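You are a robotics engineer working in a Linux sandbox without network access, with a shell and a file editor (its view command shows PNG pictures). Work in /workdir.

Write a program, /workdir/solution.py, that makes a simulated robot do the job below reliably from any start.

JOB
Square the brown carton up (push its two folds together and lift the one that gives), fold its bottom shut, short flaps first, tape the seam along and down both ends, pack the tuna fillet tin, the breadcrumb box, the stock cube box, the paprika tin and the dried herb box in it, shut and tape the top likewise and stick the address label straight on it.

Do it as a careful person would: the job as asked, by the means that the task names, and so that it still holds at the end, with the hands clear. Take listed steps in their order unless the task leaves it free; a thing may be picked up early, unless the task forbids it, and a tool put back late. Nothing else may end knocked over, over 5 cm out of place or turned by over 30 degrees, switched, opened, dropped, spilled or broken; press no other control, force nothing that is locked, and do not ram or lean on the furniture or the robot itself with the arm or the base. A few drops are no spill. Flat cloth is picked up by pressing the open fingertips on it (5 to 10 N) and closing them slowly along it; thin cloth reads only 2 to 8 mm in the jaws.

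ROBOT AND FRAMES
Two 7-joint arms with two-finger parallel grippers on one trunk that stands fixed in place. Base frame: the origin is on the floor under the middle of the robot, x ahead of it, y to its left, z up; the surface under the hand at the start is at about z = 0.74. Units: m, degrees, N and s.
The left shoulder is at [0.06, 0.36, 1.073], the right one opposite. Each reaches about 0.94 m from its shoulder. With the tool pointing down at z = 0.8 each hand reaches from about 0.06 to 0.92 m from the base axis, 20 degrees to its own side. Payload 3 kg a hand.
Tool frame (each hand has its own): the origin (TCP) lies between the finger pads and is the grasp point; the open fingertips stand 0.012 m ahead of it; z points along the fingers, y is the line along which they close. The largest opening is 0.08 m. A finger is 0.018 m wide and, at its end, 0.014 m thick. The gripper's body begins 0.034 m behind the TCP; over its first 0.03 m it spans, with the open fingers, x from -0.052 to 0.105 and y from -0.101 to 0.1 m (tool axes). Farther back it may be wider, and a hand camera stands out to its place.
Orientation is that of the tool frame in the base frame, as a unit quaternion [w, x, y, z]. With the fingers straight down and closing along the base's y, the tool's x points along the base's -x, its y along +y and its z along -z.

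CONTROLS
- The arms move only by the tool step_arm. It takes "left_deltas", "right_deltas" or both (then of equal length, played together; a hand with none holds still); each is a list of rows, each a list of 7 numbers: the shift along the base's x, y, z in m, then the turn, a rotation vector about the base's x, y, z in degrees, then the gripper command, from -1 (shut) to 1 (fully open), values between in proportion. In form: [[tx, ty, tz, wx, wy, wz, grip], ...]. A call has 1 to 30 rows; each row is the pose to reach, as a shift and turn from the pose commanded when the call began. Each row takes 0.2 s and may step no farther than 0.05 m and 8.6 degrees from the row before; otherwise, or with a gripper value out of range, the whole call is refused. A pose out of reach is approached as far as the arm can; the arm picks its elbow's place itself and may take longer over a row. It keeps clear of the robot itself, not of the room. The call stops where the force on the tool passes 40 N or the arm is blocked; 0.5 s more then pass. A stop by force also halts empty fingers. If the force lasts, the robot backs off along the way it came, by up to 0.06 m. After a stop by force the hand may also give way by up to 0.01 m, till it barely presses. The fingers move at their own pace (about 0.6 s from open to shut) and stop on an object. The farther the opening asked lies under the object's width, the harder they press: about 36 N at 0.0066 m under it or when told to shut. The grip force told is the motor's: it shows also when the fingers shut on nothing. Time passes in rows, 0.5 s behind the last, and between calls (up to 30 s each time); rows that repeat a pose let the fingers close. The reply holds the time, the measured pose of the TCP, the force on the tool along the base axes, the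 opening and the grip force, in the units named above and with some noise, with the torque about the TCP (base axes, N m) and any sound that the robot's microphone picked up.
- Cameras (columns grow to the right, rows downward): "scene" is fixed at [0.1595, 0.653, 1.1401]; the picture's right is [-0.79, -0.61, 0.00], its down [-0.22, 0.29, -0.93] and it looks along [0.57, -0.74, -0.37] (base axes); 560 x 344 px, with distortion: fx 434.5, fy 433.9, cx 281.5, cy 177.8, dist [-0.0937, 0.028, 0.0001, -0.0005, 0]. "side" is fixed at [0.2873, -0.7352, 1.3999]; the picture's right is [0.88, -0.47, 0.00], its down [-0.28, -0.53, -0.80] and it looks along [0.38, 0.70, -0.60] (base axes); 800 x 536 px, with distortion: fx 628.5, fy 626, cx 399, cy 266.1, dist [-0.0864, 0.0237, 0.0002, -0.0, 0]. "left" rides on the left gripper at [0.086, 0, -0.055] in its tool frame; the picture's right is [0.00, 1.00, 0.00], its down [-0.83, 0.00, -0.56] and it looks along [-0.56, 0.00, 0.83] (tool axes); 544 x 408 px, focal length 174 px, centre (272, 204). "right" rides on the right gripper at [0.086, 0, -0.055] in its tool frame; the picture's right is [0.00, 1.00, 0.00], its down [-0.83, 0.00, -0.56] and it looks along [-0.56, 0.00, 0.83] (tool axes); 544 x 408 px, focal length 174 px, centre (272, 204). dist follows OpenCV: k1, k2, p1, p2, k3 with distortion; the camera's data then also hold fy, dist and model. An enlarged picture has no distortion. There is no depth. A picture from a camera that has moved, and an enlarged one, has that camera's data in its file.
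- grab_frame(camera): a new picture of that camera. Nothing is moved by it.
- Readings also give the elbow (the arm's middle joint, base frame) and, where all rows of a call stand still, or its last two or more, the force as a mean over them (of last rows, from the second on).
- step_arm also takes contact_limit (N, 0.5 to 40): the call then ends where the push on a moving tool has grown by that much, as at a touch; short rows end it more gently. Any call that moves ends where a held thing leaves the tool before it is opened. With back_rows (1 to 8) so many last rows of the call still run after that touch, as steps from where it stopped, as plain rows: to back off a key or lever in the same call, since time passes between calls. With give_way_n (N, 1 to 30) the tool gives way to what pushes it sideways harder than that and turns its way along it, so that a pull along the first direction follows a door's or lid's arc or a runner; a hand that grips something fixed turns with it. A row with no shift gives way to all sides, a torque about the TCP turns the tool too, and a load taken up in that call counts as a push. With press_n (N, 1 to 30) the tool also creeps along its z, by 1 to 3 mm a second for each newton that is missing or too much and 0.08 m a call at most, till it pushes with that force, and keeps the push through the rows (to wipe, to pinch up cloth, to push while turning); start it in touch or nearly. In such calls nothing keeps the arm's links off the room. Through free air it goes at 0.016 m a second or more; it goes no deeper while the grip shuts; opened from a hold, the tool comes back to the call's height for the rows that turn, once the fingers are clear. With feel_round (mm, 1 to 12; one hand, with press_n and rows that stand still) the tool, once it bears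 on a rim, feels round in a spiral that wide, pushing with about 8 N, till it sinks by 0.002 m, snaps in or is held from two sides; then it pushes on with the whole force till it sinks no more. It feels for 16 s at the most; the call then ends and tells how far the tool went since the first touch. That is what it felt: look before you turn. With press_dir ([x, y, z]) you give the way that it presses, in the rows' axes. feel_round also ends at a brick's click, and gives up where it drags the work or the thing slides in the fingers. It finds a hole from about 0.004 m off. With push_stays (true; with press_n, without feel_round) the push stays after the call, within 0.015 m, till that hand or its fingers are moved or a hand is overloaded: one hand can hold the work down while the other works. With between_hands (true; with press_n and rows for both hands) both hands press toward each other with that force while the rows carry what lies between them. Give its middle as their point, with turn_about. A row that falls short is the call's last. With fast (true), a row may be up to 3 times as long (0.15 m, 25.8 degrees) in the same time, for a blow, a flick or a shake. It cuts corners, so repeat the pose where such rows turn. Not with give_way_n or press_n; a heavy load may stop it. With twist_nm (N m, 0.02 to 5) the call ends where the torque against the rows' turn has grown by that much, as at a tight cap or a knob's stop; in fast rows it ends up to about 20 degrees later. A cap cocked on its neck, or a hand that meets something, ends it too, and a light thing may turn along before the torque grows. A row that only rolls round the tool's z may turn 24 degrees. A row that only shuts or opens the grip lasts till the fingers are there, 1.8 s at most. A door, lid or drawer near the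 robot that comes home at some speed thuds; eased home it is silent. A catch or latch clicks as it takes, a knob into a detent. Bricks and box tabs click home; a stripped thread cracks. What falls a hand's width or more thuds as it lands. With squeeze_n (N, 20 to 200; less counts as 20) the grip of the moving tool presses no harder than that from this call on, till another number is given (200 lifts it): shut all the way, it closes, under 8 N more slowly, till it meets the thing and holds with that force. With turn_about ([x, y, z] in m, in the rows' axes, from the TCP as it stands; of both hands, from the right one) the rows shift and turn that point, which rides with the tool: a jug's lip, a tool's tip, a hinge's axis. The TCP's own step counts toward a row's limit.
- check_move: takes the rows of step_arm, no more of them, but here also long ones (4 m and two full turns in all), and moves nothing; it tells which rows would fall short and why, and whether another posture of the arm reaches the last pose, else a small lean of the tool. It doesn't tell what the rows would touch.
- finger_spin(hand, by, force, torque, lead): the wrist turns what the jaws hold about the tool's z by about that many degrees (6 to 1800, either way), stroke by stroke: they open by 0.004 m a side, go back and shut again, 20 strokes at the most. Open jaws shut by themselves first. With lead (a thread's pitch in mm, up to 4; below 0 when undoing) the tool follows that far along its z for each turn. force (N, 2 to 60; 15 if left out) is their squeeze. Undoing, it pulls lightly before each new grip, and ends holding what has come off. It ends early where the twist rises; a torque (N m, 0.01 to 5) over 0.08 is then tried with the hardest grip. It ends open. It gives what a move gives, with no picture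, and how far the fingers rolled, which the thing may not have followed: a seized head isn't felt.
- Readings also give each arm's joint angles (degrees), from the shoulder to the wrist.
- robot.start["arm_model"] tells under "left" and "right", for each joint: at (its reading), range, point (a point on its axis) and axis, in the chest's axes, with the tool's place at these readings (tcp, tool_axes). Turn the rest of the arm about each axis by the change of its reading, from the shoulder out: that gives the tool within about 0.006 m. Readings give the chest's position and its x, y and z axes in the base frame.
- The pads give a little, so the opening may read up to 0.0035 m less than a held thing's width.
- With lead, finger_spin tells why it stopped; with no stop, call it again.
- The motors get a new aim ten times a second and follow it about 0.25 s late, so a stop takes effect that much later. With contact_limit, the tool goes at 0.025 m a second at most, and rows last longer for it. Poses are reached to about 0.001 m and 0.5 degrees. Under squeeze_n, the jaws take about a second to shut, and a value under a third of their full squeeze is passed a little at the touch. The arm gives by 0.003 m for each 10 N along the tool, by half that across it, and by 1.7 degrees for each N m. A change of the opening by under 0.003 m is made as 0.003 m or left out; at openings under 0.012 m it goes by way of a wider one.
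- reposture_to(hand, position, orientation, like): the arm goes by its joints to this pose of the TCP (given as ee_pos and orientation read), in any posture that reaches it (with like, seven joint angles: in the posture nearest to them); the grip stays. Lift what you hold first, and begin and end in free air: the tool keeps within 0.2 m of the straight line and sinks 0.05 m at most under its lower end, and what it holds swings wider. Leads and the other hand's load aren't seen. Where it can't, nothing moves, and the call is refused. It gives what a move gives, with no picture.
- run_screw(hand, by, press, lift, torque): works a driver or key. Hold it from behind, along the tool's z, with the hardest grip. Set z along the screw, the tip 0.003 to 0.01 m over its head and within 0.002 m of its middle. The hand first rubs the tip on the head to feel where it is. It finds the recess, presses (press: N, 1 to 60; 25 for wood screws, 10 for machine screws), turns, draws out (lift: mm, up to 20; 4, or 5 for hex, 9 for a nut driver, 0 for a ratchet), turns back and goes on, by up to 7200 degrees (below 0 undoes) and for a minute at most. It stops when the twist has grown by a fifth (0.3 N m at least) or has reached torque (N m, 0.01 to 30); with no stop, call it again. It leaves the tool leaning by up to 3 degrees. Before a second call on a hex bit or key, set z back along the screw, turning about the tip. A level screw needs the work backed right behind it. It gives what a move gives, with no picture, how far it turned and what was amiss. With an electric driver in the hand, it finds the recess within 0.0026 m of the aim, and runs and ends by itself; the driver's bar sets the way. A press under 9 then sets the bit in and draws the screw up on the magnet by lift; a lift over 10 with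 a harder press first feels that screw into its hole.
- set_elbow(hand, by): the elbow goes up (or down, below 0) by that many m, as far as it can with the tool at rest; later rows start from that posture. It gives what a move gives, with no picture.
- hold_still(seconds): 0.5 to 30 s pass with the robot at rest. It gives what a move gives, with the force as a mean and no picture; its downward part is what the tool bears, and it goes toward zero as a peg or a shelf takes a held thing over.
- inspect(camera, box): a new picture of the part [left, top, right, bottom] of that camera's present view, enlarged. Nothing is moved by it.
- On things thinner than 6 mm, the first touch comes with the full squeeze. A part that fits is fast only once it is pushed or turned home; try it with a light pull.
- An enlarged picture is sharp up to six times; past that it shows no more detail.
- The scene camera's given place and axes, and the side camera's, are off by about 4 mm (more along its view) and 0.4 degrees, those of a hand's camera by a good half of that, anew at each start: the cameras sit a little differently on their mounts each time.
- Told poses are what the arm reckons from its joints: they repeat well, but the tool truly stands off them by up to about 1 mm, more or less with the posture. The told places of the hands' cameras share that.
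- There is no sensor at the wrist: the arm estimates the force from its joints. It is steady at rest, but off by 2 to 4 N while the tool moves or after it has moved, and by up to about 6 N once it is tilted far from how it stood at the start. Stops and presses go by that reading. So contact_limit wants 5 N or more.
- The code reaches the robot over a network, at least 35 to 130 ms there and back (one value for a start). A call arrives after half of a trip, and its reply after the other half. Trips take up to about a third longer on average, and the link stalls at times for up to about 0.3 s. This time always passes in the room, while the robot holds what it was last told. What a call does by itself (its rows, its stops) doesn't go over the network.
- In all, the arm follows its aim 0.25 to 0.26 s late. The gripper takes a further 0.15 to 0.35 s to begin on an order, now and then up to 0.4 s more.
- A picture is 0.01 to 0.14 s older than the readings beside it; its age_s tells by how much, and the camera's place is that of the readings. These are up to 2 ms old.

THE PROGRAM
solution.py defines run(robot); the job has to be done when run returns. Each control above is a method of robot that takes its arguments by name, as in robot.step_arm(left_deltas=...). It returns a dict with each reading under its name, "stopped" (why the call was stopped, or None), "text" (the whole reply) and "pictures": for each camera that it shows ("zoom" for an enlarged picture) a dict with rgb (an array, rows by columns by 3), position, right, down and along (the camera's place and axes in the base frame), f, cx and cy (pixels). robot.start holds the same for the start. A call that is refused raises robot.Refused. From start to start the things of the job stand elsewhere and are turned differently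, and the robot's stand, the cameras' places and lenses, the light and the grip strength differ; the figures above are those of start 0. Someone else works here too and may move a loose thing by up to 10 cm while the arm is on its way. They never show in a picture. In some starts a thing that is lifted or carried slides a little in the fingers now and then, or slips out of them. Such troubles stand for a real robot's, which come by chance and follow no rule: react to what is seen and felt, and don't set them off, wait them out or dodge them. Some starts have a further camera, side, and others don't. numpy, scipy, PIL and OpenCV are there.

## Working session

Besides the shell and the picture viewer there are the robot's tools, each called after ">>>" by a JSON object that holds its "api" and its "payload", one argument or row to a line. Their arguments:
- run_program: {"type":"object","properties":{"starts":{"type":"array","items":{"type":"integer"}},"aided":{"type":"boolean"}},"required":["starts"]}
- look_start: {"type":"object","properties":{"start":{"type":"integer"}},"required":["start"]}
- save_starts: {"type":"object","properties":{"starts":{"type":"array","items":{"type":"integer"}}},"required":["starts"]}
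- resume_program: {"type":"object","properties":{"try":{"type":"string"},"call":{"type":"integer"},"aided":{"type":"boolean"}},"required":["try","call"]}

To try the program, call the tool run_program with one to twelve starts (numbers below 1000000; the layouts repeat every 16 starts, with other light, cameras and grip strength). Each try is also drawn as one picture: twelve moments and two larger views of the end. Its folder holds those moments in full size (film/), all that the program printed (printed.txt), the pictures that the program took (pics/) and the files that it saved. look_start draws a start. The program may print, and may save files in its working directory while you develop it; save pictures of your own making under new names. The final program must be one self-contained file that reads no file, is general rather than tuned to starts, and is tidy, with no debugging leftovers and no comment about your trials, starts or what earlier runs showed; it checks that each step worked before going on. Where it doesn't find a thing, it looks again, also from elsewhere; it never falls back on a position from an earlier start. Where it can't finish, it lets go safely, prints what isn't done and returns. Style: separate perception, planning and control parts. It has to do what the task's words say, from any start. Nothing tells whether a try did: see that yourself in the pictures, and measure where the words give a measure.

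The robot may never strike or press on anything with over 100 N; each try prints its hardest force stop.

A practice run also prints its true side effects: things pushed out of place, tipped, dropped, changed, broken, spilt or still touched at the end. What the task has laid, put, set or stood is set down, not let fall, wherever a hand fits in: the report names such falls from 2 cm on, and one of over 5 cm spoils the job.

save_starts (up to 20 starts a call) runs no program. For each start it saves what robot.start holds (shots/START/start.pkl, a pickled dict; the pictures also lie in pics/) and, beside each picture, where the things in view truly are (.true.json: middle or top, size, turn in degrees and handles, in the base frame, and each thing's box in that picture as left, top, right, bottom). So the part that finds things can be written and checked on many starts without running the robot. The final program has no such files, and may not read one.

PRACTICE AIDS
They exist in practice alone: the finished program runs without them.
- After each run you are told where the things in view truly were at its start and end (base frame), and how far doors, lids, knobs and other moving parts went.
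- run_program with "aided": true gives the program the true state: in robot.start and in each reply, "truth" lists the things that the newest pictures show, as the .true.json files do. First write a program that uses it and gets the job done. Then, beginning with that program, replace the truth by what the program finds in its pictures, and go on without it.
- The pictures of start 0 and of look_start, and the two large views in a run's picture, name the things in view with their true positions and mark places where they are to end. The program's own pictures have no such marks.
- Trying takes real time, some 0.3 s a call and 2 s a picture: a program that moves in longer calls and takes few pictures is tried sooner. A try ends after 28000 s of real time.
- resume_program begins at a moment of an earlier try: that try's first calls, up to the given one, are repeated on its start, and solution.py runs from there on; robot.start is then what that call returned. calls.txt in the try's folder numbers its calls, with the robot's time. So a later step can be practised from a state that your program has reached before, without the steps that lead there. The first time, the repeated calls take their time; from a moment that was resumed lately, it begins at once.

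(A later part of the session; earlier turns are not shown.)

```bash
cd /workdir; cat src/a_geometry.py src/b_perception.py
```

```text
"""Squares up, folds, tapes, packs, shuts and labels a carton with two arms.

Parts: geometry, perception, planning, control, and the job that joins them.
Lengths are in metres and angles in degrees, in the robot's base frame.
"""
from collections import namedtuple
from dataclasses import dataclass, replace
from functools import partial
from itertools import product

import cv2
import numpy as np
from scipy.optimize import least_squares
from scipy.spatial.transform import Rotation

# =============================================================================
# Geometry
# =============================================================================

X, Y, Z = np.eye(3)
HANDS = ("left", "right")
SIDE = {"left": 1, "right": -1}

TABLE = 0.740                       # height of the bench
MAT = TABLE + 0.002                 # height of the cutting mat on it
MAT_SIZE = (0.330, 0.400)

BOARD = 0.0035                      # thickness of the cardboard
LENGTH, WIDTH, DEPTH = 0.220, 0.150, 0.091      # the carton's walls
FLAP = 0.075
WALLS = ("far", "left", "near", "right")        # the short ones are far and near

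GOODS = {                           # length, width, height, in packing order
    "tuna fillet tin": (0.100, 0.055, 0.027),
    "breadcrumb box": (0.088, 0.052, 0.032),
    "stock cube box": (0.068, 0.034, 0.024),
    "paprika tin": (0.066, 0.042, 0.030),
    "dried herb box": (0.060, 0.036, 0.026),
}
LABEL = (0.114, 0.076)
LABEL_HEIGHT = TABLE + 0.075        # on its feeder
FEEDER = (0.118, 0.120, 0.075)
ROLL, HUB, ROLLER = 0.054, 0.0368, 0.012        # radii on the tape gun
GUN_TOP = TABLE + 0.050                         # the gun lies on its side
GRIP_FROM_HUB = np.array([-0.077, -0.025, -0.024])
HANDLE_FROM_HUB = np.array([-0.128, -0.025, -0.021])
ROLLER_FROM_GRIP = np.array([0.1805, -0.036, 0.002])


def sin(degrees):
    return np.sin(np.radians(degrees))


def cos(degrees):
    return np.cos(np.radians(degrees))


def unit(vector):
    return np.asarray(vector, float) / np.linalg.norm(vector)


def heading(yaw):
    return np.array([cos(yaw), sin(yaw), 0.0])


def yaw_of(vector):
    return float(np.degrees(np.arctan2(vector[1], vector[0])))


def wrap(angle, period=360):
    return (angle + period / 2) % period - period / 2


def at_height(point, z):
    return np.array([point[0], point[1], z])


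def grid(xs, ys, z):
    return np.stack(np.broadcast_arrays(np.asarray(xs)[:, None], ys, z), axis=-1)


def rotation(axis, degrees):
    return Rotation.from_rotvec(unit(axis) * np.radians(degrees)).as_matrix()


def turn_between(start, end):
    """Rotation vector, in degrees, that takes one orientation to another."""
    return np.degrees(Rotation.from_matrix(end @ start.T).as_rotvec())


def tool_frame(fingers, camera):
    """Orientation with the fingers along one direction and the camera toward another."""
    z = unit(fingers)
    x = unit(camera - z * (camera @ z))
    return np.column_stack([x, np.cross(z, x), z])


def down(yaw=0.0):
    """Fingers straight down; at yaw 0 the camera is on the robot's side."""
    return tool_frame(-Z, -heading(yaw))


def leaning(outward, tilt):
    """Fingers down, with the hand leaning outward and its camera on the outside."""
    return tool_frame(-Z * cos(tilt) - outward * sin(tilt), outward + Z * 1e-3)


CORNERS = np.array(list(product((-1, 1), repeat=3)))


@dataclass(frozen=True)
class Box:
    """An upright box; its length lies along the heading of its yaw."""
    centre: np.ndarray
    yaw: float
    size: tuple

    @property
    def top(self):
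        return self.centre[2] + self.size[2] / 2

    def corners(self):
        return self.centre + (CORNERS * self.size / 2) @ rotation(Z, self.yaw).T

    def distance(self, points):
        """Signed distance from each point to the surface."""
        excess = np.abs((points - self.centre) @ rotation(Z, self.yaw)) - np.array(self.size) / 2
        return np.linalg.norm(np.maximum(excess, 0), axis=-1) + np.minimum(excess.max(axis=-1), 0)


def mat_box(middle):
    return Box(middle, 0, (*MAT_SIZE, 0))


@dataclass(frozen=True)
class Carton:
    """The carton as a tube of four walls, which lies on a long wall or stands on an end."""
    x: float
    y: float
    yaw: float                      # heading of the long walls
    skew: float = 90.0              # angle between long and short walls
    lying: bool = False
    on_flaps: bool = False          # it stands on its open flaps
    flaps: tuple = (0, 0, 0, 0)     # inward fold of the upper flaps, in the order of WALLS

    @property
    def along(self):
        return heading(self.yaw)

    @property
    def across(self):
        return Z if self.lying else heading(self.yaw + 90)

    @property
    def slant(self):
        """Direction of the short walls."""
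        return self.along * cos(self.skew) + self.across * sin(self.skew)

    @property
    def axis(self):
        return heading(self.yaw - 90) if self.lying else Z

    @property
    def centre(self):
        standing = DEPTH / 2 + (FLAP if self.on_flaps else BOARD / 2)
        return np.array([self.x, self.y, MAT + (BOARD + WIDTH / 2 * sin(self.skew) if self.lying else standing)])

    @property
    def lid(self):
        """Middle of the upper face when the flaps are shut."""
        return self.centre + self.axis * (DEPTH + BOARD) / 2

    def wall(self, name):
        """Middle, outward normal, half-length and half-height of a wall, the last two as vectors."""
        sign = 1 if name in ("far", "left") else -1
        if name in ("left", "right"):
            outward = sign * self.across
            inside = self.centre + sign * self.slant * WIDTH / 2
            return inside + outward * BOARD / 2, outward, self.along * LENGTH / 2, self.axis * DEPTH / 2
        outward = sign * (self.along * sin(self.skew) - self.across * cos(self.skew))
        inside = self.centre + sign * self.along * LENGTH / 2
        return inside + outward * BOARD / 2, outward, self.slant * WIDTH / 2, self.axis * (DEPTH / 2 - BOARD)

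    def flap(self, name, fold, end=1):
        """Hinge, direction and outward normal of a flap at this fold."""
        middle, outward, _, height = self.wall(name)
        up = self.axis * end
        return middle + height * end, up * cos(fold) - outward * sin(fold), outward * cos(fold) + up * sin(fold)

    def fold(self, name):
        return self.flaps[WALLS.index(name)]

    def with_folds(self, **folds):
        return replace(self, flaps=tuple(folds.get(name, self.fold(name)) for name in WALLS))

    def panels(self):
        """Each wall and flap as a thin box: its middle and its three half-edges."""
        panels = []
        for name, fold in zip(WALLS, self.flaps):
            middle, outward, length, height = self.wall(name)
            panels.append([middle, length, height, outward * BOARD / 2])
            for end, angle in ((1, fold), (-1, 0 if self.lying or self.on_flaps else 90)):
                hinge, direction, normal = self.flap(name, angle, end)
                panels.append([hinge + direction * FLAP / 2, length - unit(length) * 0.003,
                               direction * FLAP / 2, normal * BOARD / 2])
        return np.array(panels)


# =============================================================================
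# Perception
# =============================================================================

WOOD = np.array([0.418, 0.335, 0.247])      # shares of red, green and blue in the bench
# Each colour is a stretch, from pale to deep, in the plane of
# (red less blue, green less their mean), both as shares of the sum.
COLOURS = {
    "blue": ((-0.045, -0.003), (-0.32, -0.012)),
    "yellow": ((0.075, 0.020), (0.38, 0.095)),
    "green": ((0.000, 0.028), (-0.03, 0.220)),
    "red": ((0.045, -0.020), (0.55, -0.200)),
    "purple": ((-0.018, -0.032), (-0.14, -0.200)),
    "brown": ((0.150, 0.001), (0.23, 0.001)),
    "orange": ((0.330, -0.008), (0.55, -0.030)),
    "mat": ((-0.045, 0.055), (-0.075, 0.070)),
    "grey": ((-0.020, 0.000), (0.02, 0.000)),
}
PACKAGING = dict(zip(GOODS, ("blue", "yellow", "green", "red", "purple")))
FRINGES = {"red": "purple", "yellow": "green", "green": "mat"}      # colour: whose blurred rim mimics it


def morph(mask, operation, size):
    kernel = cv2.getStructuringElement(cv2.MORPH_ELLIPSE, (size, size))
    return cv2.morphologyEx(mask.astype(np.uint8), operation, kernel) > 0


def hulls(mask, least_area):
    contours = cv2.findContours(mask.astype(np.uint8), cv2.RETR_EXTERNAL, cv2.CHAIN_APPROX_SIMPLE)[0]
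    return [cv2.convexHull(c)[:, 0].astype(float) for c in contours if cv2.contourArea(c) >= least_area]


def white_balance(picture):
    """Gains that give the bench its true colour and a brightness of one half."""
    rgb = picture["rgb"].astype(np.float32) / 255
    hue, saturation, value = cv2.split(cv2.cvtColor(rgb, cv2.COLOR_RGB2HSV))
    wood = rgb[(hue > 15) & (hue < 50) & (saturation > 0.28) & (saturation < 0.6) & (value > 0.25)]
    if len(wood) < 2000:
        return np.ones(3, np.float32)
    total = wood.sum(axis=1, keepdims=True)
    return (WOOD / np.median(wood / total, axis=0) * 1.5 / np.median(total)).astype(np.float32)


class View:
    """A picture of a hand's camera, with its geometry and its colours."""

    def __init__(self, picture, gains, mount):
        self.picture = picture
        self.focal = picture["f"]
        self.middle = np.array([picture["cx"], picture["cy"]]) - 0.5
        self.origin, self.axes = self.placed(mount)
        rgb = cv2.GaussianBlur(picture["rgb"].astype(np.float32) / 255 * gains, (0, 0), 0.7)
        red, green, blue = cv2.split(rgb)
        total = red + green + blue + 0.01
        self.shape = total.shape
        self.brightness = total / 3
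        warm, leafy = (red - blue) / total, (green - (red + blue) / 2) / total * 2.5
        self.deep_red = (warm > 0.12) & (leafy < -0.17)
        self.greener = 3 * (green - red * WOOD[1] / WOOD[0])        # than wood or cardboard, in light or shade
        self.tone = np.dstack([self.greener, 2 * (blue - red * WOOD[2] / WOOD[0]), self.brightness])
        self.unlike = {}
        for colour, ((x0, y0), (x1, y1)) in COLOURS.items():
            x, y, dx, dy = warm - x0, leafy - y0 * 2.5, x1 - x0, (y1 - y0) * 2.5
            depth = np.clip((x * dx + y * dy) / (dx * dx + dy * dy), 0, 1)
            self.unlike[colour] = np.hypot(x - depth * dx, y - depth * dy)
        self.least_unlike = np.min(list(self.unlike.values()), axis=0)

    def placed(self, mount):
        """The camera's place and axes, given the shift and turn of its mount."""
        axes = np.array([self.picture[name] for name in ("right", "down", "along")])
        turn = Rotation.from_rotvec(np.radians(mount[3:])).as_matrix()
        return np.array(self.picture["position"]) + mount[:3] @ axes, turn @ axes

    def pixels(self, points, mount=None):
        origin, axes = (self.origin, self.axes) if mount is None else self.placed(mount)
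        local = (points - origin) @ axes.T
        return self.middle + self.focal * local[..., :2] / np.maximum(local[..., 2:], 1e-2)

    def on_plane(self, pixels, z):
        rays = (np.asarray(pixels, float) - self.middle) / self.focal @ self.axes[:2] + self.axes[2]
        return self.origin + rays * (z - self.origin[2]) / np.minimum(rays[..., 2:], -1e-3)

    def scale(self, points):
        """Pixels per metre at these points."""
        return self.focal / np.maximum((points - self.origin) @ self.axes[2], 1e-2)

    def shows(self, pixels, margin=0):
        return np.all((pixels >= margin) & (pixels <= np.array(self.shape[::-1]) - 1 - margin), axis=-1)

    def sample(self, image, pixels):
        places = pixels.reshape(len(pixels), -1, 2).astype(np.float32)
        values = cv2.remap(image.astype(np.float32), places, None, cv2.INTER_LINEAR)
        return values.reshape(pixels.shape[:-1] + image.shape[2:])

    def mask(self, colour):
        return (self.unlike[colour] <= self.least_unlike) & (self.brightness > 0.1)

    def share(self, colour, points):
        """How much of each of these points shows this colour."""
        return self.sample(self.mask(colour), self.pixels(points))

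    def outlines(self, colour, least_area):
        """The convex outlines of the patches of one colour."""
        mask = self.mask(colour)
        if colour in FRINGES:
            mask &= ~morph(morph(self.mask(FRINGES[colour]), cv2.MORPH_OPEN, 5), cv2.MORPH_DILATE, 7)
        core = morph(morph(mask, cv2.MORPH_CLOSE, 3), cv2.MORPH_OPEN, 5)
        rim = self.unlike[colour] < np.minimum(self.unlike["brown"], self.unlike["mat"])
        return hulls(morph(core, cv2.MORPH_CLOSE, 9) | (morph(core, cv2.MORPH_DILATE, 5) & rim), least_area)

    def inside(self, outline):
        return cv2.fillConvexPoly(np.zeros(self.shape, np.uint8), outline.astype(np.int32), 1) > 0

    def covered(self, box):
        """The part of the picture that a box takes up."""
        return self.inside(cv2.convexHull(self.pixels(box.corners()).astype(np.float32))[:, 0])

    def edges_near(self, ends, reach, image):
        """For short strokes in the picture: their normals, the offset of the best edge and its strength."""
        tangents = ends[:, 1] - ends[:, 0]
        tangents /= np.linalg.norm(tangents, axis=1, keepdims=True) + 1e-9
        normals = tangents[:, ::-1] * [1, -1]
        offsets = np.arange(-reach - 1.5, reach + 1.6, 0.5)
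        places = ends[:, :1] + normals[:, None] * offsets[:, None]
        profile = np.mean([self.sample(image, places + tangents[:, None] * slide) for slide in (-3, -1, 1, 3)], axis=0)
        steps = np.linalg.norm((profile[:, 6:] - profile[:, :-6]).reshape(len(ends), len(offsets) - 6, -1), axis=2)
        best = np.argmax(steps * (1 - 0.4 * (offsets[3:-3] / reach) ** 2), axis=1)
        return normals, offsets[3:-3][best], steps.max(axis=1) * self.shows(places[:, [0, -1]], 3).all(axis=1)


def fit_outline(view, outline, points_of, starts):
    """Fit a convex solid to a convex outline; gives its parameters and the misfit in metres."""
    angles = np.arange(0, 360, 10)
    directions = np.array([cos(angles), sin(angles)])
    extent = (outline @ directions).max(axis=0)

    def misfit(parameters):
        points = points_of(parameters)
        return ((view.pixels(points) @ directions).max(axis=0) - extent) / view.scale(points[0]) * 1000

    best = min((least_squares(misfit, start, loss="soft_l1", x_scale="jac", max_nfev=25) for start in starts),
               key=lambda result: result.cost)
    return best.x, np.sqrt(np.mean(best.fun ** 2)) / 1000


def fit_edges(views, images, strokes_of, start, spread, reaches, least_step, seen_at=None):
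    """Pull a model onto the edges in pictures; gives its parameters and the share of strokes that found an edge.

    strokes_of(parameters) gives for each view the pixels of both ends of short strokes along the model's edges,
    seen_at(parameters) those of them that should show, and spread how far each parameter may be off.
    """
    start, spread = np.array(start, float), np.array(spread, float)
    parameters, support = start, 0.0
    for reach in reaches:
        matches, expected = [], 0
        seen = seen_at(parameters) if seen_at else [True] * len(views)
        for view, image, ends, wanted in zip(views, images, strokes_of(parameters), seen):
            chosen = np.flatnonzero(wanted & view.shows(ends[:, 0], reach + 5))
            normals, offsets, steps = view.edges_near(ends[chosen] if len(chosen) else ends[:1], reach, image)
            found = np.flatnonzero(steps[:len(chosen)] > least_step)
            targets = ends[chosen[found], 0] + normals[found] * offsets[found, None]
            matches.append((chosen[found], normals[found], targets))
            expected += len(chosen)

        def misfits(values):
            return np.concatenate([np.sum((ends[chosen, 0] - targets) * normals, axis=1)
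                                   for ends, (chosen, normals, targets) in zip(strokes_of(values), matches)])

        weights = 0.4 / np.sqrt(1 + (misfits(parameters) / (0.4 * reach)) ** 2)
        scaled = least_squares(lambda v: np.r_[misfits(start + v * spread) * weights, v],
                               (parameters - start) / spread, loss="soft_l1", f_scale=0.5, max_nfev=4).x
        parameters = start + scaled * spread
        support = np.sum(np.abs(misfits(parameters)) < 2) / max(expected, 1)
    return parameters, support


def rectangle_strokes(centre, yaw, size, count=24):
    corners = centre + (np.array([[-1, -1, 0], [1, -1, 0], [1, 1, 0], [-1, 1, 0]]) * [*size, 0] / 2) @ rotation(Z, yaw).T
    sides = np.roll(corners, -1, axis=0) - corners
    shares = np.linspace(0.05, 0.95, count)[:, None] + [0, 0.01]
    return (corners[:, None, None] + sides[:, None, None] * shares[..., None]).reshape(-1, 2, 3)


Gun = namedtuple("Gun", "hub yaw")


def find_mat(view):
    """The middle of the cutting mat, roughly."""
    cell = 0.005
    points = grid(np.arange(0.3, 1.1, cell), np.arange(-0.9, 0.5, cell), MAT)
    cover = cv2.boxFilter(view.share("mat", points), -1, tuple(round(side / cell) for side in MAT_SIZE[::-1]),
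                          borderType=cv2.BORDER_CONSTANT)
    return points[cover >= 0.99 * cover.max()].mean(axis=0) if cover.max() > 0.12 else None


def calibrate_mounts(views, hands, mat):
    """How each hand's camera sits on its mount, from how the views disagree about the mat; and the mat's middle."""
    def mounts_of(values):
        return dict(zip(HANDS, values[5:].reshape(2, 6)))

    def strokes_of(values):
        strokes = rectangle_strokes(at_height(values, MAT - 0.001), values[2], values[3:5], 40)
        return [view.pixels(strokes, mounts_of(values)[hand]) for view, hand in zip(views, hands)]

    values, _ = fit_edges(views, [np.clip(view.greener, 0, 0.6) for view in views], strokes_of,
                          np.r_[mat[:2], 0, MAT_SIZE, np.zeros(12)],
                          [0.03, 0.03, 2, 0.002, 0.002] + [0.002, 0.002, 0.003, 0.25, 0.25, 0.25] * 2,
                          (14, 10, 6, 4, 3, 2, 2), 0.15)
    return mounts_of(values), at_height(values, MAT)


def find_good(view, name):
    """The packet of this name, resting on the bench or the mat."""
    size, found = GOODS[name], []

    def box_of(values):
        return Box(at_height(values, TABLE + size[2] / 2), values[2], size)

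    for outline in view.outlines(PACKAGING[name], 60):
        rough = view.on_plane(outline.mean(axis=0), TABLE + size[2] / 2)
        area = cv2.contourArea(outline.astype(np.float32)) / view.scale(rough) ** 2
        inside = view.inside(outline)
        if not (0.4 < area / (size[0] * size[1]) < 4 and view.shows(outline, 2).all()
                and view.mask(PACKAGING[name])[inside].mean() > 0.55 and np.median(view.brightness[inside]) > 0.22):
            continue
        values, misfit = fit_outline(view, outline, lambda v: box_of(v).corners(),
                                     [(*rough[:2], yaw) for yaw in (0, 60, 120)])
        found.append((misfit, box_of(values)))
    misfit, box = min(found, key=lambda item: item[0], default=(1, None))
    return box if misfit < 0.0045 else None


def find_gun(view):
    """The tape gun on the bench, by the red hub of its roll and its red handle."""
    cell = 0.004
    points = grid(np.arange(0.45, 1.0, cell), np.arange(-1.0, 0.3, cell), GUN_TOP)
    radii = np.hypot(*np.mgrid[-12:13, -12:13]) * cell
    disc, ring = radii < HUB - cell, (radii > HUB + cell) & (radii < ROLL - cell)
    likeness = cv2.filter2D(view.sample(view.deep_red, view.pixels(points)), -1, disc / disc.sum() - ring / ring.sum())
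    if likeness.max() < 0.8:
        return None
    angles = np.arange(0, 360, 10)[:, None] + [0, 1]
    rim = np.stack([cos(angles), sin(angles), 0 * angles], axis=-1) * HUB
    values, _ = fit_edges([view], [view.greener], lambda v: [view.pixels(at_height(v, GUN_TOP) + rim)],
                          points[likeness > 0.97 * likeness.max()].mean(axis=0)[:2], (0.01, 0.01), (8, 4, 3), 0.08)
    hub = at_height(values, GUN_TOP)
    handle = grid(np.linspace(-0.055, 0.035, 19), np.linspace(-0.014, 0.014, 15), 0) + HANDLE_FROM_HUB
    yaws = np.arange(-90, 90, 0.5)
    cover = view.sample(view.deep_red, view.pixels(np.array([hub + handle @ rotation(Z, yaw).T for yaw in yaws]))).mean(axis=(1, 2))
    if cover.max() < 0.5:
        return None
    return Gun(hub, np.average(yaws, weights=np.maximum(cover - 0.6 * cover.max(), 0)))


def find_label(view, z):
    """The address label, lying level at this height; its yaw points away from the robot."""
    def strokes_of(values):
        return [view.pixels(rectangle_strokes(at_height(values, z), values[2], LABEL))]

    white = (view.brightness > 0.55) & (view.unlike["grey"] < 0.07)
    for outline in hulls(morph(morph(white, cv2.MORPH_CLOSE, 7), cv2.MORPH_OPEN, 15), 400):
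        corners = cv2.boxPoints(cv2.minAreaRect(view.on_plane(outline, z)[:, :2].astype(np.float32) * 1000)) / 1000
        short, long = sorted(np.diff(corners[:3], axis=0), key=np.linalg.norm)
        if abs(np.linalg.norm(long) - LABEL[0]) < 0.02 and abs(np.linalg.norm(short) - LABEL[1]) < 0.02:
            values, support = fit_edges([view], [view.tone], strokes_of, [*corners.mean(axis=0), yaw_of(long)],
                                        (0.01, 0.01, 10), (8, 4, 3), 0.06)
            beside = rectangle_strokes(at_height(values, z), values[2], np.add(LABEL, 0.016))
            if support > 0.6 and view.sample(white, view.pixels(beside)).mean() < 0.2:
                return Box(at_height(values, z), wrap(values[2], 180), (*LABEL, 0.001))
    return None


class Clutter:
    """Whatever else stands on the bench. Its height is not seen, so wide things count as tall."""
    CELL = 0.004

    def __init__(self, view, known):
        self.points = grid(np.arange(0.52, 0.98, self.CELL), view.origin[1] + np.arange(-0.3, 0.35, self.CELL), TABLE)
        other = morph((view.unlike["brown"] > 0.07) | (view.brightness < 0.24), cv2.MORPH_OPEN, 3)
        for box in known:
            other &= ~view.covered(replace(box, size=tuple(np.add(box.size, 0.016))))
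        other = morph(other, cv2.MORPH_CLOSE, 9)
        taken = np.all([view.sample(other, view.pixels(self.points + Z * height)) > 0.5 for height in (0.01, 0.025)], axis=0)
        taken = morph(taken, cv2.MORPH_OPEN, 5)
        inward, outward = (cv2.distanceTransform(mask.astype(np.uint8), cv2.DIST_L2, 3) for mask in (taken, ~taken))
        self.gap = (np.minimum(outward, 100) - inward) * self.CELL

    def distance(self, points):
        cells = np.clip(np.round((points - self.points[0, 0])[..., :2] / self.CELL), 0, np.subtract(self.gap.shape, 1))
        gap = self.gap[cells[..., 0].astype(int), cells[..., 1].astype(int)]
        return np.maximum(gap, points[..., 2] - TABLE - np.maximum(0.056, -gap))


def panel_strokes():
    """Short strokes along the edges of a panel, in its own half-edges, and the two faces that meet at each."""
    strokes, faces = [], []
    for axis, count in ((0, 14), (1, 7)):
        for side, face, place in product((-1, 1), (-1, 1), np.linspace(-0.88, 0.88, count)):
            direction, first, second = np.eye(3)[axis], np.eye(3)[1 - axis] * side, Z * face
            strokes.append([first + second + direction * (place + step) for step in (0, 0.02)])
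            faces.append([first, second])
    return np.array(strokes), np.array(faces)


PANEL_STROKES, PANEL_FACES = panel_strokes()


def carton_strokes(carton):
    panels = carton.panels()
    return (panels[:, None, None, 0] + np.einsum("sek,pkd->psed", PANEL_STROKES, panels[:, 1:])).reshape(-1, 2, 3)


def carton_outline(carton, eye):
    """Which of the carton's strokes stand out against something well behind them, seen from this point."""
    panels, points = carton.panels(), carton_strokes(carton)[:, 0]
    normals = np.einsum("sek,pkd->psed", PANEL_FACES, panels[:, 1:]).reshape(-1, 2, 3)
    normals /= np.linalg.norm(normals, axis=2, keepdims=True)
    rays = (points - eye) / np.linalg.norm(points - eye, axis=1, keepdims=True)
    facing = np.einsum("sed,sd->se", normals, rays)
    outward = normals.sum(axis=1) - rays * facing.sum(axis=1, keepdims=True)
    probes = points + 0.004 * outward / (np.linalg.norm(outward, axis=1, keepdims=True) + 1e-9) + 0.012 * rays
    inverses = np.linalg.inv(panels[:, 1:])
    starts = np.einsum("pd,pdk->pk", eye - panels[:, 0], inverses)[:, None]
    spans = np.einsum("sd,pdk->psk", probes - eye, inverses) + 1e-12
    low, high = (-np.sign(spans) - starts) / spans, (np.sign(spans) - starts) / spans
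    blocked = low.max(axis=2) < np.minimum(high.min(axis=2), 1)
    return (facing[:, 0] * facing[:, 1] < 0) & ~blocked.any(axis=0)


def place_carton(views, guess, mat, yaw_range):
    """Where a carton of this shape best covers the brown on the mat and none of the green."""
    shrink, weights = 4, []
    for view in views:
        weight = view.covered(mat_box(mat)) * ((view.mask("brown") | view.mask("orange")) * 1.0 - view.mask("mat"))
        weights.append(cv2.resize(weight, None, fx=1 / shrink, fy=1 / shrink, interpolation=cv2.INTER_AREA))
    panels = guess.panels()
    quads = panels[:, None, 0] + np.array([[-1, -1], [1, -1], [1, 1], [-1, 1]]) @ panels[:, 1:3] - guess.centre

    def cover(move):
        moved = guess.centre + at_height(move, 0) + quads @ rotation(Z, move[2]).T
        total = 0.0
        for view, weight in zip(views, weights):
            canvas = np.zeros(weight.shape, np.uint8)
            for quad in ((view.pixels(moved) + 0.5) / shrink - 0.5) * 16:
                cv2.fillConvexPoly(canvas, quad.astype(np.int32), 1, shift=4)
            total += np.sum(weight * canvas) / weight.size
        return total - 0.02 * np.hypot(*move[:2])

    def climb(move):
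        for steps in np.outer((8, 4, 2, 1), (0.002, 0.002, 1)):
            for _ in range(6):
                better = max([move, *(move + np.diag(steps)), *(move - np.diag(steps))], key=cover)
                if better is move:
                    break
                move = better
        return move

    shifts = np.linspace(-0.1, 0.1, 7)
    moves = sorted(np.array(list(product(shifts, shifts, np.arange(-yaw_range, yaw_range + 1, 15)))), key=cover)
    move = max(map(climb, [np.zeros(3), *moves[-3:]]), key=cover)
    return replace(guess, x=guess.x + move[0], y=guess.y + move[1], yaw=guess.yaw + move[2])


def fit_carton(views, guess, skew_spread, fold_spread):
    """The carton that fits the edges in the pictures, from a close guess; and the share of its outline found."""
    def carton_of(values):
        return replace(guess, x=values[0], y=values[1], yaw=values[2], skew=values[3], flaps=tuple(values[4:]))

    def strokes_of(values):
        strokes = carton_strokes(carton_of(values))
        return [view.pixels(strokes) for view in views]

    values, support = fit_edges(views, [view.tone for view in views], strokes_of,
                                [guess.x, guess.y, guess.yaw, guess.skew, *guess.flaps],
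                                [0.01, 0.01, 4, skew_spread, *[fold_spread] * 4], (12, 8, 5, 3), 0.05,
                                lambda values: [carton_outline(carton_of(values), view.origin) for view in views])
    return carton_of(values), support
```

```bash
cd /workdir; cat src/c_planning.py
```

```text
# =============================================================================
# Planning
# =============================================================================

Pose = namedtuple("Pose", "point frame opening", defaults=(None, None, None))   # None: as it was
Transfer = namedtuple("Transfer", "room hand grasp release")

TIP, FINGER = 0.012, 0.009          # the fingertips stand this far ahead, and to either side
OPEN, SHUT = 0.08, 0.0
CRUISE = 1.05                       # height at which a hand clears everything
CARRY = 0.90                        # and at which goods pass over the spread flaps
SHOULDERS = {hand: np.array([0.06, 0.36 * SIDE[hand], 1.073]) for hand in HANDS}
END = LENGTH / 2 + BOARD            # from the carton's middle to the outside of an end wall
FLAT_SKEW = 2
FLAT_HALF = (LENGTH + WIDTH) / 2


def shifted(pose, shift):
    return pose._replace(point=pose.point + shift)


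def tip_at(point, frame, edge, opening=None):
    """The pose that puts one edge of the fingertips (+1: the camera's) on a point."""
    return Pose(point - frame @ [FINGER * edge, 0, TIP], frame, opening)


def attitude(hand, frame):
    """A tool frame as a lean (rotation vector) and a yaw that lies within the wrist's range."""
    axis = np.cross(-Z, frame[:, 2])
    lean = axis / (np.linalg.norm(axis) + 1e-12) * np.arctan2(np.linalg.norm(axis), -frame[2, 2])
    camera = Rotation.from_rotvec(-lean).apply(np.array(frame[:, 0]))
    middle = -50 * SIDE[hand]
    return np.r_[np.degrees(lean), wrap(yaw_of(-camera) - middle) + middle]


def frame_of(lean_and_yaw):
    return Rotation.from_rotvec(np.radians(lean_and_yaw[:3])).as_matrix() @ down(lean_and_yaw[3])


def spare_reach(hand, pose):
    """How much farther the arm could stretch at this pose; below 0 it is out of reach."""
    wrist = pose.point - 0.2104 * pose.frame[:, 2] - SHOULDERS[hand]
    outward_yaw = -SIDE[hand] * attitude(hand, pose.frame)[3]
    if pose.frame[2, 2] < -0.5 and not -SIDE[hand] * yaw_of(wrist) - 145 < outward_yaw < 220:
        return -1.0
    return 0.714 - np.hypot(np.hypot(*wrist[:2]) - 0.088, wrist[2])


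def hand_points(pose):
    """Points on the fingers, body, camera and wrist."""
    parts = [grid([-FINGER, 0, FINGER], side * (pose.opening / 2 + np.linspace(0, thickness, 3)), z)
             for side in (-1, 1) for z, thickness in ((TIP, 0.014), (0, 0.017), (-0.012, 0.021), (-0.024, 0.026))]
    for z in (-0.034, -0.06, -0.09):
        parts += [grid([-0.035, 0, 0.035], np.linspace(-0.102, 0.102, 11), z), grid([-0.052], [-0.045, 0, 0.045], z),
                  grid([0.055, 0.08, 0.108], [-0.025, 0, 0.025], min(z, -0.048))]
    parts += [grid([-0.05, 0, 0.05], [-0.05, 0, 0.05], z) for z in (-0.13, -0.18)]
    return pose.point + np.concatenate([part.reshape(-1, 3) for part in parts]) @ pose.frame.T


def clearance(points, obstacles):
    return min(obstacle.distance(points).min() for obstacle in obstacles)


def solid_points(box, count=7):
    shares = np.linspace(-0.5, 0.5, count)
    return box.centre + (grid(shares, shares, 0).reshape(-1, 3) * box.size) @ rotation(Z, box.yaw).T


def gun_boxes(gun):
    turn = rotation(Z, gun.yaw)
    rolls = [Box(gun.hub - Z * 0.022, gun.yaw + 30 * k, (2 * ROLL * cos(15), ROLL * 0.55, 0.056)) for k in range(6)]
    return rolls + [Box(gun.hub + turn @ HANDLE_FROM_HUB, gun.yaw, (0.13, 0.02, 0.03))]


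def label_boxes(label):
    feeder = at_height(label.centre + heading(label.yaw) * 0.024, TABLE + FEEDER[2] / 2)
    return [Box(feeder, label.yaw, FEEDER), replace(label, size=(*LABEL, 0.012))]


def carton_boxes(carton):
    """The open carton with its long flaps spread flat and its short flaps upright."""
    return [Box(carton.centre + Z * FLAP / 2, carton.yaw, (2 * END, WIDTH + 2 * BOARD, DEPTH + FLAP)),
            Box(carton.lid, carton.yaw, (LENGTH, WIDTH + 2 * FLAP + 2 * BOARD, 0.02))]


def parked(hand):
    return Pose(np.array([0.45, 0.5 * SIDE[hand], CRUISE]), down(-60 * SIDE[hand]))


def above(x, y):
    """A pose that looks down on the bench ahead of this point."""
    return Pose(np.array([x, y, CRUISE]), down(), OPEN)


def beside(hand, spot):
    """A pose that looks at the carton from the hand's own side."""
    return Pose(at_height(spot + Y * SIDE[hand] * 0.17, 1.11), leaning(Y * SIDE[hand], 20), OPEN)


def work_spot(mat):
    """Where the carton is folded: on the mat, as far as the left arm reaches."""
    return np.array([mat[0] - 0.062, max(mat[1] - 0.015, -0.315), MAT])


# ---- squaring up ----------------------------------------------------------------------------------

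class Squaring:
    """Poses of the two hands that push the folds of the flat carton together and raise the right one."""

    def __init__(self, flat):
        self.flat, self.along = flat, flat.along
        self.left_fold = at_height(flat.centre, MAT) - flat.along * FLAT_HALF
        right_fold = self.left_fold + flat.along * 2 * FLAT_HALF
        self.pivot = right_fold + Z * 0.0088 - self.rising(FLAT_SKEW) * WIDTH   # the groove is 8.8 mm up
        for self.slide in np.arange(0.125, 0.03, -0.005):
            self.reach = min(spare_reach("left", self.left(angle, 0.004)) for angle in range(24, 85, 6))
            if self.reach > 0.004:
                break

    def rising(self, angle):
        return self.along * cos(angle) + Z * sin(angle)

    def slid(self, angle):
        """The left hand pushes the carton on as it rises, to get room for leaning its camera down."""
        return self.along * self.slide * np.clip((cos(20) - cos(angle)) / (cos(20) - cos(84)), 0, 1)

    def left(self, angle, push):
        tilt = np.interp(angle, (50, 84), (7, 26))
        height = np.interp(angle, (16, 24), (0.0025, 0.0045)) + 2 * FINGER * sin(tilt)
        point = self.left_fold + self.slid(angle) + self.along * push + Z * height
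        return tip_at(point, leaning(-self.along, tilt), -1, 0.04)

    def right(self, angle, push, press=0.0):
        frame = tool_frame(-Z * cos(20) - self.along * sin(20), -self.along)
        point = self.pivot + self.slid(angle) + self.rising(angle) * (WIDTH - press) - self.along * push
        return tip_at(point, frame, 1, 0.04)

    def both(self, angle, push, press=0.0):
        return {"left": self.left(angle, push), "right": self.right(angle, push, press)}

    def result(self, skew):
        centre = self.left_fold + self.slid(84) + self.along * (LENGTH + WIDTH * cos(skew)) / 2
        return replace(self.flat, x=centre[0], y=centre[1], skew=skew)


def plan_squaring(mat, obstacles):
    """Where the flat carton should lie, so that both hands have room and reach."""
    def merit(flat):
        path = Squaring(flat)
        poses = [*path.both(FLAT_SKEW, -0.013).values(), *(path.left(angle, 0) for angle in (66, 72, 84))]
        sheet = Box(flat.centre + Z * 0.006, flat.yaw, (2 * FLAT_HALF, DEPTH + 2 * FLAP, 0))
        points = np.concatenate([solid_points(sheet, 15), *map(hand_points, poses)])
        return min(clearance(points, obstacles), 0.012) + 3 * min(path.reach, 0.004) + 0.02 * path.slide \
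            - 0.03 * abs(flat.x - mat[0] + 0.055) - 0.02 * abs(flat.y - mat[1])

    return max((Carton(mat[0] + dx, mat[1] + dy, -90, FLAT_SKEW, lying=True)
                for dx in (-0.085, -0.07, -0.055, -0.04) for dy in np.arange(-0.05, 0.051, 0.005)), key=merit)


def pinch_of_flap(carton, pitch=42):
    """The pose that pinches the tip of the upper flap that faces the robot, on the lying carton."""
    hinge = at_height(carton.centre + carton.axis * DEPTH / 2, MAT + WIDTH + 0.003)
    frame = tool_frame(-carton.axis * sin(pitch) - Z * cos(pitch), carton.along)
    return hinge, Pose(hinge - frame[:, 2] * 0.063, frame)


def standing_up(carton):
    """Poses that tip the lying carton up over its far lower edge and draw it in while lifting it."""
    hinge, _ = pinch_of_flap(carton)
    edge = at_height(carton.centre - carton.axis * (DEPTH / 2 + FLAP), MAT)
    poses = []
    for angle in range(10, 91, 10):
        frame = pinch_of_flap(carton, np.interp(angle, (48, 90), (42, 0)))[1].frame
        lift = np.interp(angle, (0, 20, 90), (0, 0.012, 0.045))
        moved = edge + carton.axis * 0.2 * angle / 90 + Z * lift + rotation(-carton.along, angle) @ (hinge - edge)
        poses.append(Pose(moved - frame[:, 2] * 0.063, frame))
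    return poses


# ---- flaps ----------------------------------------------------------------------------------------

def spreading(carton, hand, angle, radius, gap=0.0):
    """Fingers on the inner face of the hand's long flap, which stands this far outward."""
    tilt = 28 if hand == "left" else 20
    hinge, direction, normal = carton.flap(hand, -angle)
    point = hinge + direction * radius - normal * (BOARD / 2 + gap)
    return tip_at(point, leaning(carton.wall(hand)[1], tilt), 1 if angle < 90 - tilt else -1, 0.05)


def folding_short(carton, name, angle):
    """Shut fingers on the tip of a short flap; they bear down on it, as a push would slide the carton."""
    hinge, direction, normal = carton.flap(name, angle)
    inward = -carton.wall(name)[1]
    closing = unit(inward + carton.along * np.sign(inward @ carton.along))
    point = hinge + direction * np.interp(angle, (90, 100), (FLAP, 0.054)) + normal * BOARD / 2 + carton.slant * 0.02
    point += inward * np.interp(angle, (90, 100), (0, 0.014)) + Z * (TIP - np.interp(angle, (15, 35), (0.0025, 0)))
    return Pose(point, tool_frame(-Z, -carton.across + closing * (carton.across @ closing)), SHUT)


def holding_short(carton):
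    """The open right hand on both short flaps, between their tips and clear of the left flap."""
    tips = [hinge + direction * FLAP for hinge, direction, _ in
            (carton.flap(name, carton.fold(name)) for name in ("near", "far"))]
    point = at_height(np.mean(tips, axis=0) - carton.slant * 0.04, carton.lid[2] + TIP - 0.0025)
    return Pose(point, down(carton.yaw + 90), OPEN)


def folding_long(carton, hand, angle, offset=0.0):
    """Fingers on the outer face of the hand's long flap."""
    hinge, direction, normal = carton.flap(hand, angle)
    gap = BOARD / 2 + max(0, 2 * FINGER * sin(angle - 45))
    return tip_at(hinge + direction * 0.06 + normal * gap + carton.along * offset,
                  leaning(carton.wall(hand)[1], 45), -1, 0.06)


def on_lid(carton, along, across, height, turn=0):
    """The left fingertips on the shut flaps; turned by 45 degrees, they straddle the seam."""
    point = carton.lid + carton.along * along + carton.across * across + Z * height
    return tip_at(point, rotation(Z, turn) @ leaning(carton.across, 45), 1, 0.06)


# ---- tape gun -------------------------------------------------------------------------------------

def gun_grasp(gun):
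    return Pose(gun.hub + rotation(Z, gun.yaw) @ GRIP_FROM_HUB, down(gun.yaw), 0.05)


def gun_swing(carton):
    """Where the gun has room to swing between lying level and hanging."""
    return np.array([0.6, carton.y - 0.17, carton.lid[2] + 0.21])


def rolling(carton, along, height, lean):
    """The gun hanging over the seam, its roller here from the lid's middle, its head leaning ahead."""
    ahead = carton.along * sin(lean) - Z * cos(lean)
    gun = np.column_stack([ahead, np.cross(-carton.across, ahead), -carton.across])
    return Pose(carton.lid + carton.along * along + Z * height - gun @ ROLLER_FROM_GRIP, gun @ down())


# ---- turning over ---------------------------------------------------------------------------------

def clamping(point, yaw, roll, gap):
    """Both hands on the long walls at either side of a point, rolled about the line between them."""
    across = heading(yaw + 90)
    poses = {}
    for hand in HANDS:
        outward = across * SIDE[hand]
        frame = rotation(across, roll) @ tool_frame(-Z * cos(65) - outward * sin(65), Z)
        poses[hand] = tip_at(point + outward * (WIDTH / 2 + BOARD + gap), frame, 1, 0.06)
    return poses


# ---- packing --------------------------------------------------------------------------------------

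# Where each thing goes: its middle along and across the carton, its turn, and the height of its underside.
STOWAGE = dict(zip(GOODS, ((0.054, 0, 0, 0), (-0.053, 0, 0, 0), (0, -0.051, 0, 0),
                           (0, -0.010, 90, 0.032), (0, 0.051, 0, 0))))


def stowed(name, carton):
    along, across, turn, height = STOWAGE[name]
    size = GOODS[name]
    middle = carton.centre + carton.along * along + carton.across * across
    return Box(at_height(middle, MAT + 2 * BOARD + height + size[2] / 2), carton.yaw + turn, size)


def carried(grasp, box, goal):
    """Where a grasp ends up when its box is taken to the goal."""
    turn = rotation(Z, goal.yaw - box.yaw)
    return Pose(goal.centre + turn @ (grasp.point - box.centre), turn @ grasp.frame, grasp.opening)


def grasps_of(box, leans, offsets):
    for quarter, lean, offset in product(range(4), leans, offsets):
        yaw, width = box.yaw + 90 * quarter, box.size[1 - quarter % 2]
        if width < OPEN - 0.01 and abs(offset) < box.size[quarter % 2] / 2 - 0.012:
            point = at_height(box.centre + heading(yaw) * offset, box.top - 0.001 - 0.003 * abs(sin(lean)))
            yield Pose(point, rotation(heading(yaw + 90), lean) @ down(yaw), width + 0.014)


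def room_for(hand, pose, obstacles):
    """The least clearance of a hand that comes in along its fingers; below 0 it does not fit or reach."""
    back = -pose.frame[:, 2]
    reach = min(spare_reach(hand, shifted(pose, shift)) for shift in (0, back * 0.06, at_height([0, 0], 0.9 - pose.point[2])))
    if reach < 0:
        return reach
    points = hand_points(pose)
    return min(clearance(points + back * np.arange(0, 0.1, 0.015)[:, None, None], obstacles),
               points[:, 2].min() - MAT, 0.012)


def releases_in(carton, name, grasp, box):
    """Upright poses that let the thing go over its place, as deep as the hand fits between the flaps."""
    for half_turn in (0, 180):
        goal = stowed(name, carton)
        pose = carried(grasp, box, replace(goal, yaw=goal.yaw + half_turn))
        pose = pose._replace(point=at_height(pose.point, max(pose.point[2] + 0.001, carton.lid[2] - 0.032)))
        if np.abs((hand_points(pose) - carton.centre) @ carton.along).max() < LENGTH / 2 - 0.003:
            yield pose


def best_of(plans):
    """The plan that leaves the most room, if any leaves some."""
    return max((plan for plan in plans if plan.room > 0), key=lambda plan: plan.room, default=None)


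def packings(name, box, carton, obstacles):
    """Ways to take a thing straight into the carton."""
    for hand, grasp in product(HANDS, grasps_of(box, (0,), (0, 0.006, -0.006, 0.012))):
        for release in releases_in(carton, name, grasp, box):
            if spare_reach(hand, shifted(release, Z * 0.14)) > 0:
                off_centre = np.linalg.norm((grasp.point - box.centre)[:2])
                yield Transfer(room_for(hand, grasp, obstacles) - 0.1 * off_centre, hand, grasp, release)


def ranked(poses, obstacles):
    """Those of these poses that a hand can take, roomy and upright ones first."""
    rated = [(room_for(hand, pose, obstacles) - 0.02 * (1 + pose.frame[2, 2]), hand, pose)
             for pose in poses for hand in HANDS]
    return sorted((entry for entry in rated if entry[0] > 0), key=lambda entry: -entry[0])


def relays(name, box, carton, obstacles):
    """Ways to set a thing down on a free spot from where it can be packed."""
    grasps = ranked(grasps_of(box, (0, 18, -18, 35, -35), (0, 0.012, -0.012)), obstacles)[:12]
    spots = [replace(box, centre=at_height([x, y], box.centre[2]), yaw=yaw) for yaw in (0, 90)
             for x in np.arange(0.565, 0.8, 0.03) for y in carton.y + np.arange(0.2, 0.5, 0.03)]
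    spots = sorted(spots, key=lambda spot: -min(clearance(solid_points(spot, 3), obstacles), 0.06))
    for spot in spots[:40] if grasps else ():
        onward = best_of(packings(name, spot, carton, obstacles))
        if onward and clearance(solid_points(spot), obstacles) > 0.012:
            for (room, hand, grasp), half_turn in product(grasps, (0, 180)):
                release = carried(grasp, box, replace(spot, yaw=spot.yaw + half_turn))
                yield Transfer(min(room, onward.room, room_for(hand, release, obstacles)), hand, grasp, release)


def presses_on(box):
    leans = [np.zeros(3)] + [heading(direction) * tilt for direction in range(0, 360, 45) for tilt in (12, 24, 36)]
    for lean, yaw in product(leans, range(0, 360, 30)):
        frame = frame_of([*lean, yaw])
        lowest = [*-np.sign(frame[2, :2].round(2)) * (FINGER, 0.012), TIP]
        yield Pose(at_height(box.centre, box.top) - frame @ lowest, frame, SHUT)


def drags(box, obstacles):
    """Ways to slide a thing, under the fingertips, to where it can be grasped."""
    presses = ranked(presses_on(box), obstacles)[:12]
    least = min(clearance(solid_points(box), obstacles) - 0.002, 0.006)
    for distance, direction in product((0.025, 0.05, 0.08), range(0, 360, 30)) if presses else ():
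        path = np.outer(np.linspace(0.25, 1, 4), heading(direction) * distance)
        goal = replace(box, centre=box.centre + path[-1])
        if goal.centre[0] > 0.54 and clearance(solid_points(box) + path[:, None], obstacles) > least:
            for onward, _, _ in ranked(grasps_of(goal, (0, 18, -18), (0,)), obstacles)[:1]:
                for room, hand, press in presses:
                    rooms = [room, onward] + [room_for(hand, shifted(press, shift), obstacles) for shift in path[1::2]]
                    yield Transfer(min(rooms), hand, press, shifted(press, path[-1]))


def plan_packing(name, box, carton, obstacles):
    """The next move for a thing, as its kind and its poses: the most direct one that leaves fair room."""
    fallback = (None, None)
    for kind, plans in (("pack", packings(name, box, carton, obstacles)), ("relay", relays(name, box, carton, obstacles)),
                        ("drag", drags(box, obstacles))):
        plan = best_of(plans)
        if plan and plan.room > 0.004:
            return kind, plan
        if plan and (fallback[1] is None or plan.room > fallback[1].room):
            fallback = kind, plan
    return fallback


# ---- label ----------------------------------------------------------------------------------------

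def label_frame(yaw, pitch):
    """One finger over the label and one under it, pointing along it and down by the pitch."""
    return tool_frame(heading(yaw) * cos(pitch) - Z * sin(pitch), heading(yaw + 90))


def label_grasp(label):
    frame = label_frame(label.yaw, 32)
    tips = label.centre - heading(label.yaw) * (LABEL[0] / 2 - 0.014) + Z * 0.007
    return Pose(tips - frame[:, 2] * TIP, frame, 0.025)


def label_place(carton):
    return carton.lid + carton.across * 0.033


def laying_label(carton):
    """Poses that set the label's free end down and roll the rest on after it."""
    return [Pose(label_place(carton) + carton.along * along + Z * height, label_frame(carton.yaw, 45))
            for along, height in ((-0.012, 0.1), (-0.012, 0.09), (-0.016, 0.08), (-0.03, 0.065),
                                  (-0.042, 0.045), (-0.05, 0.034))]
```

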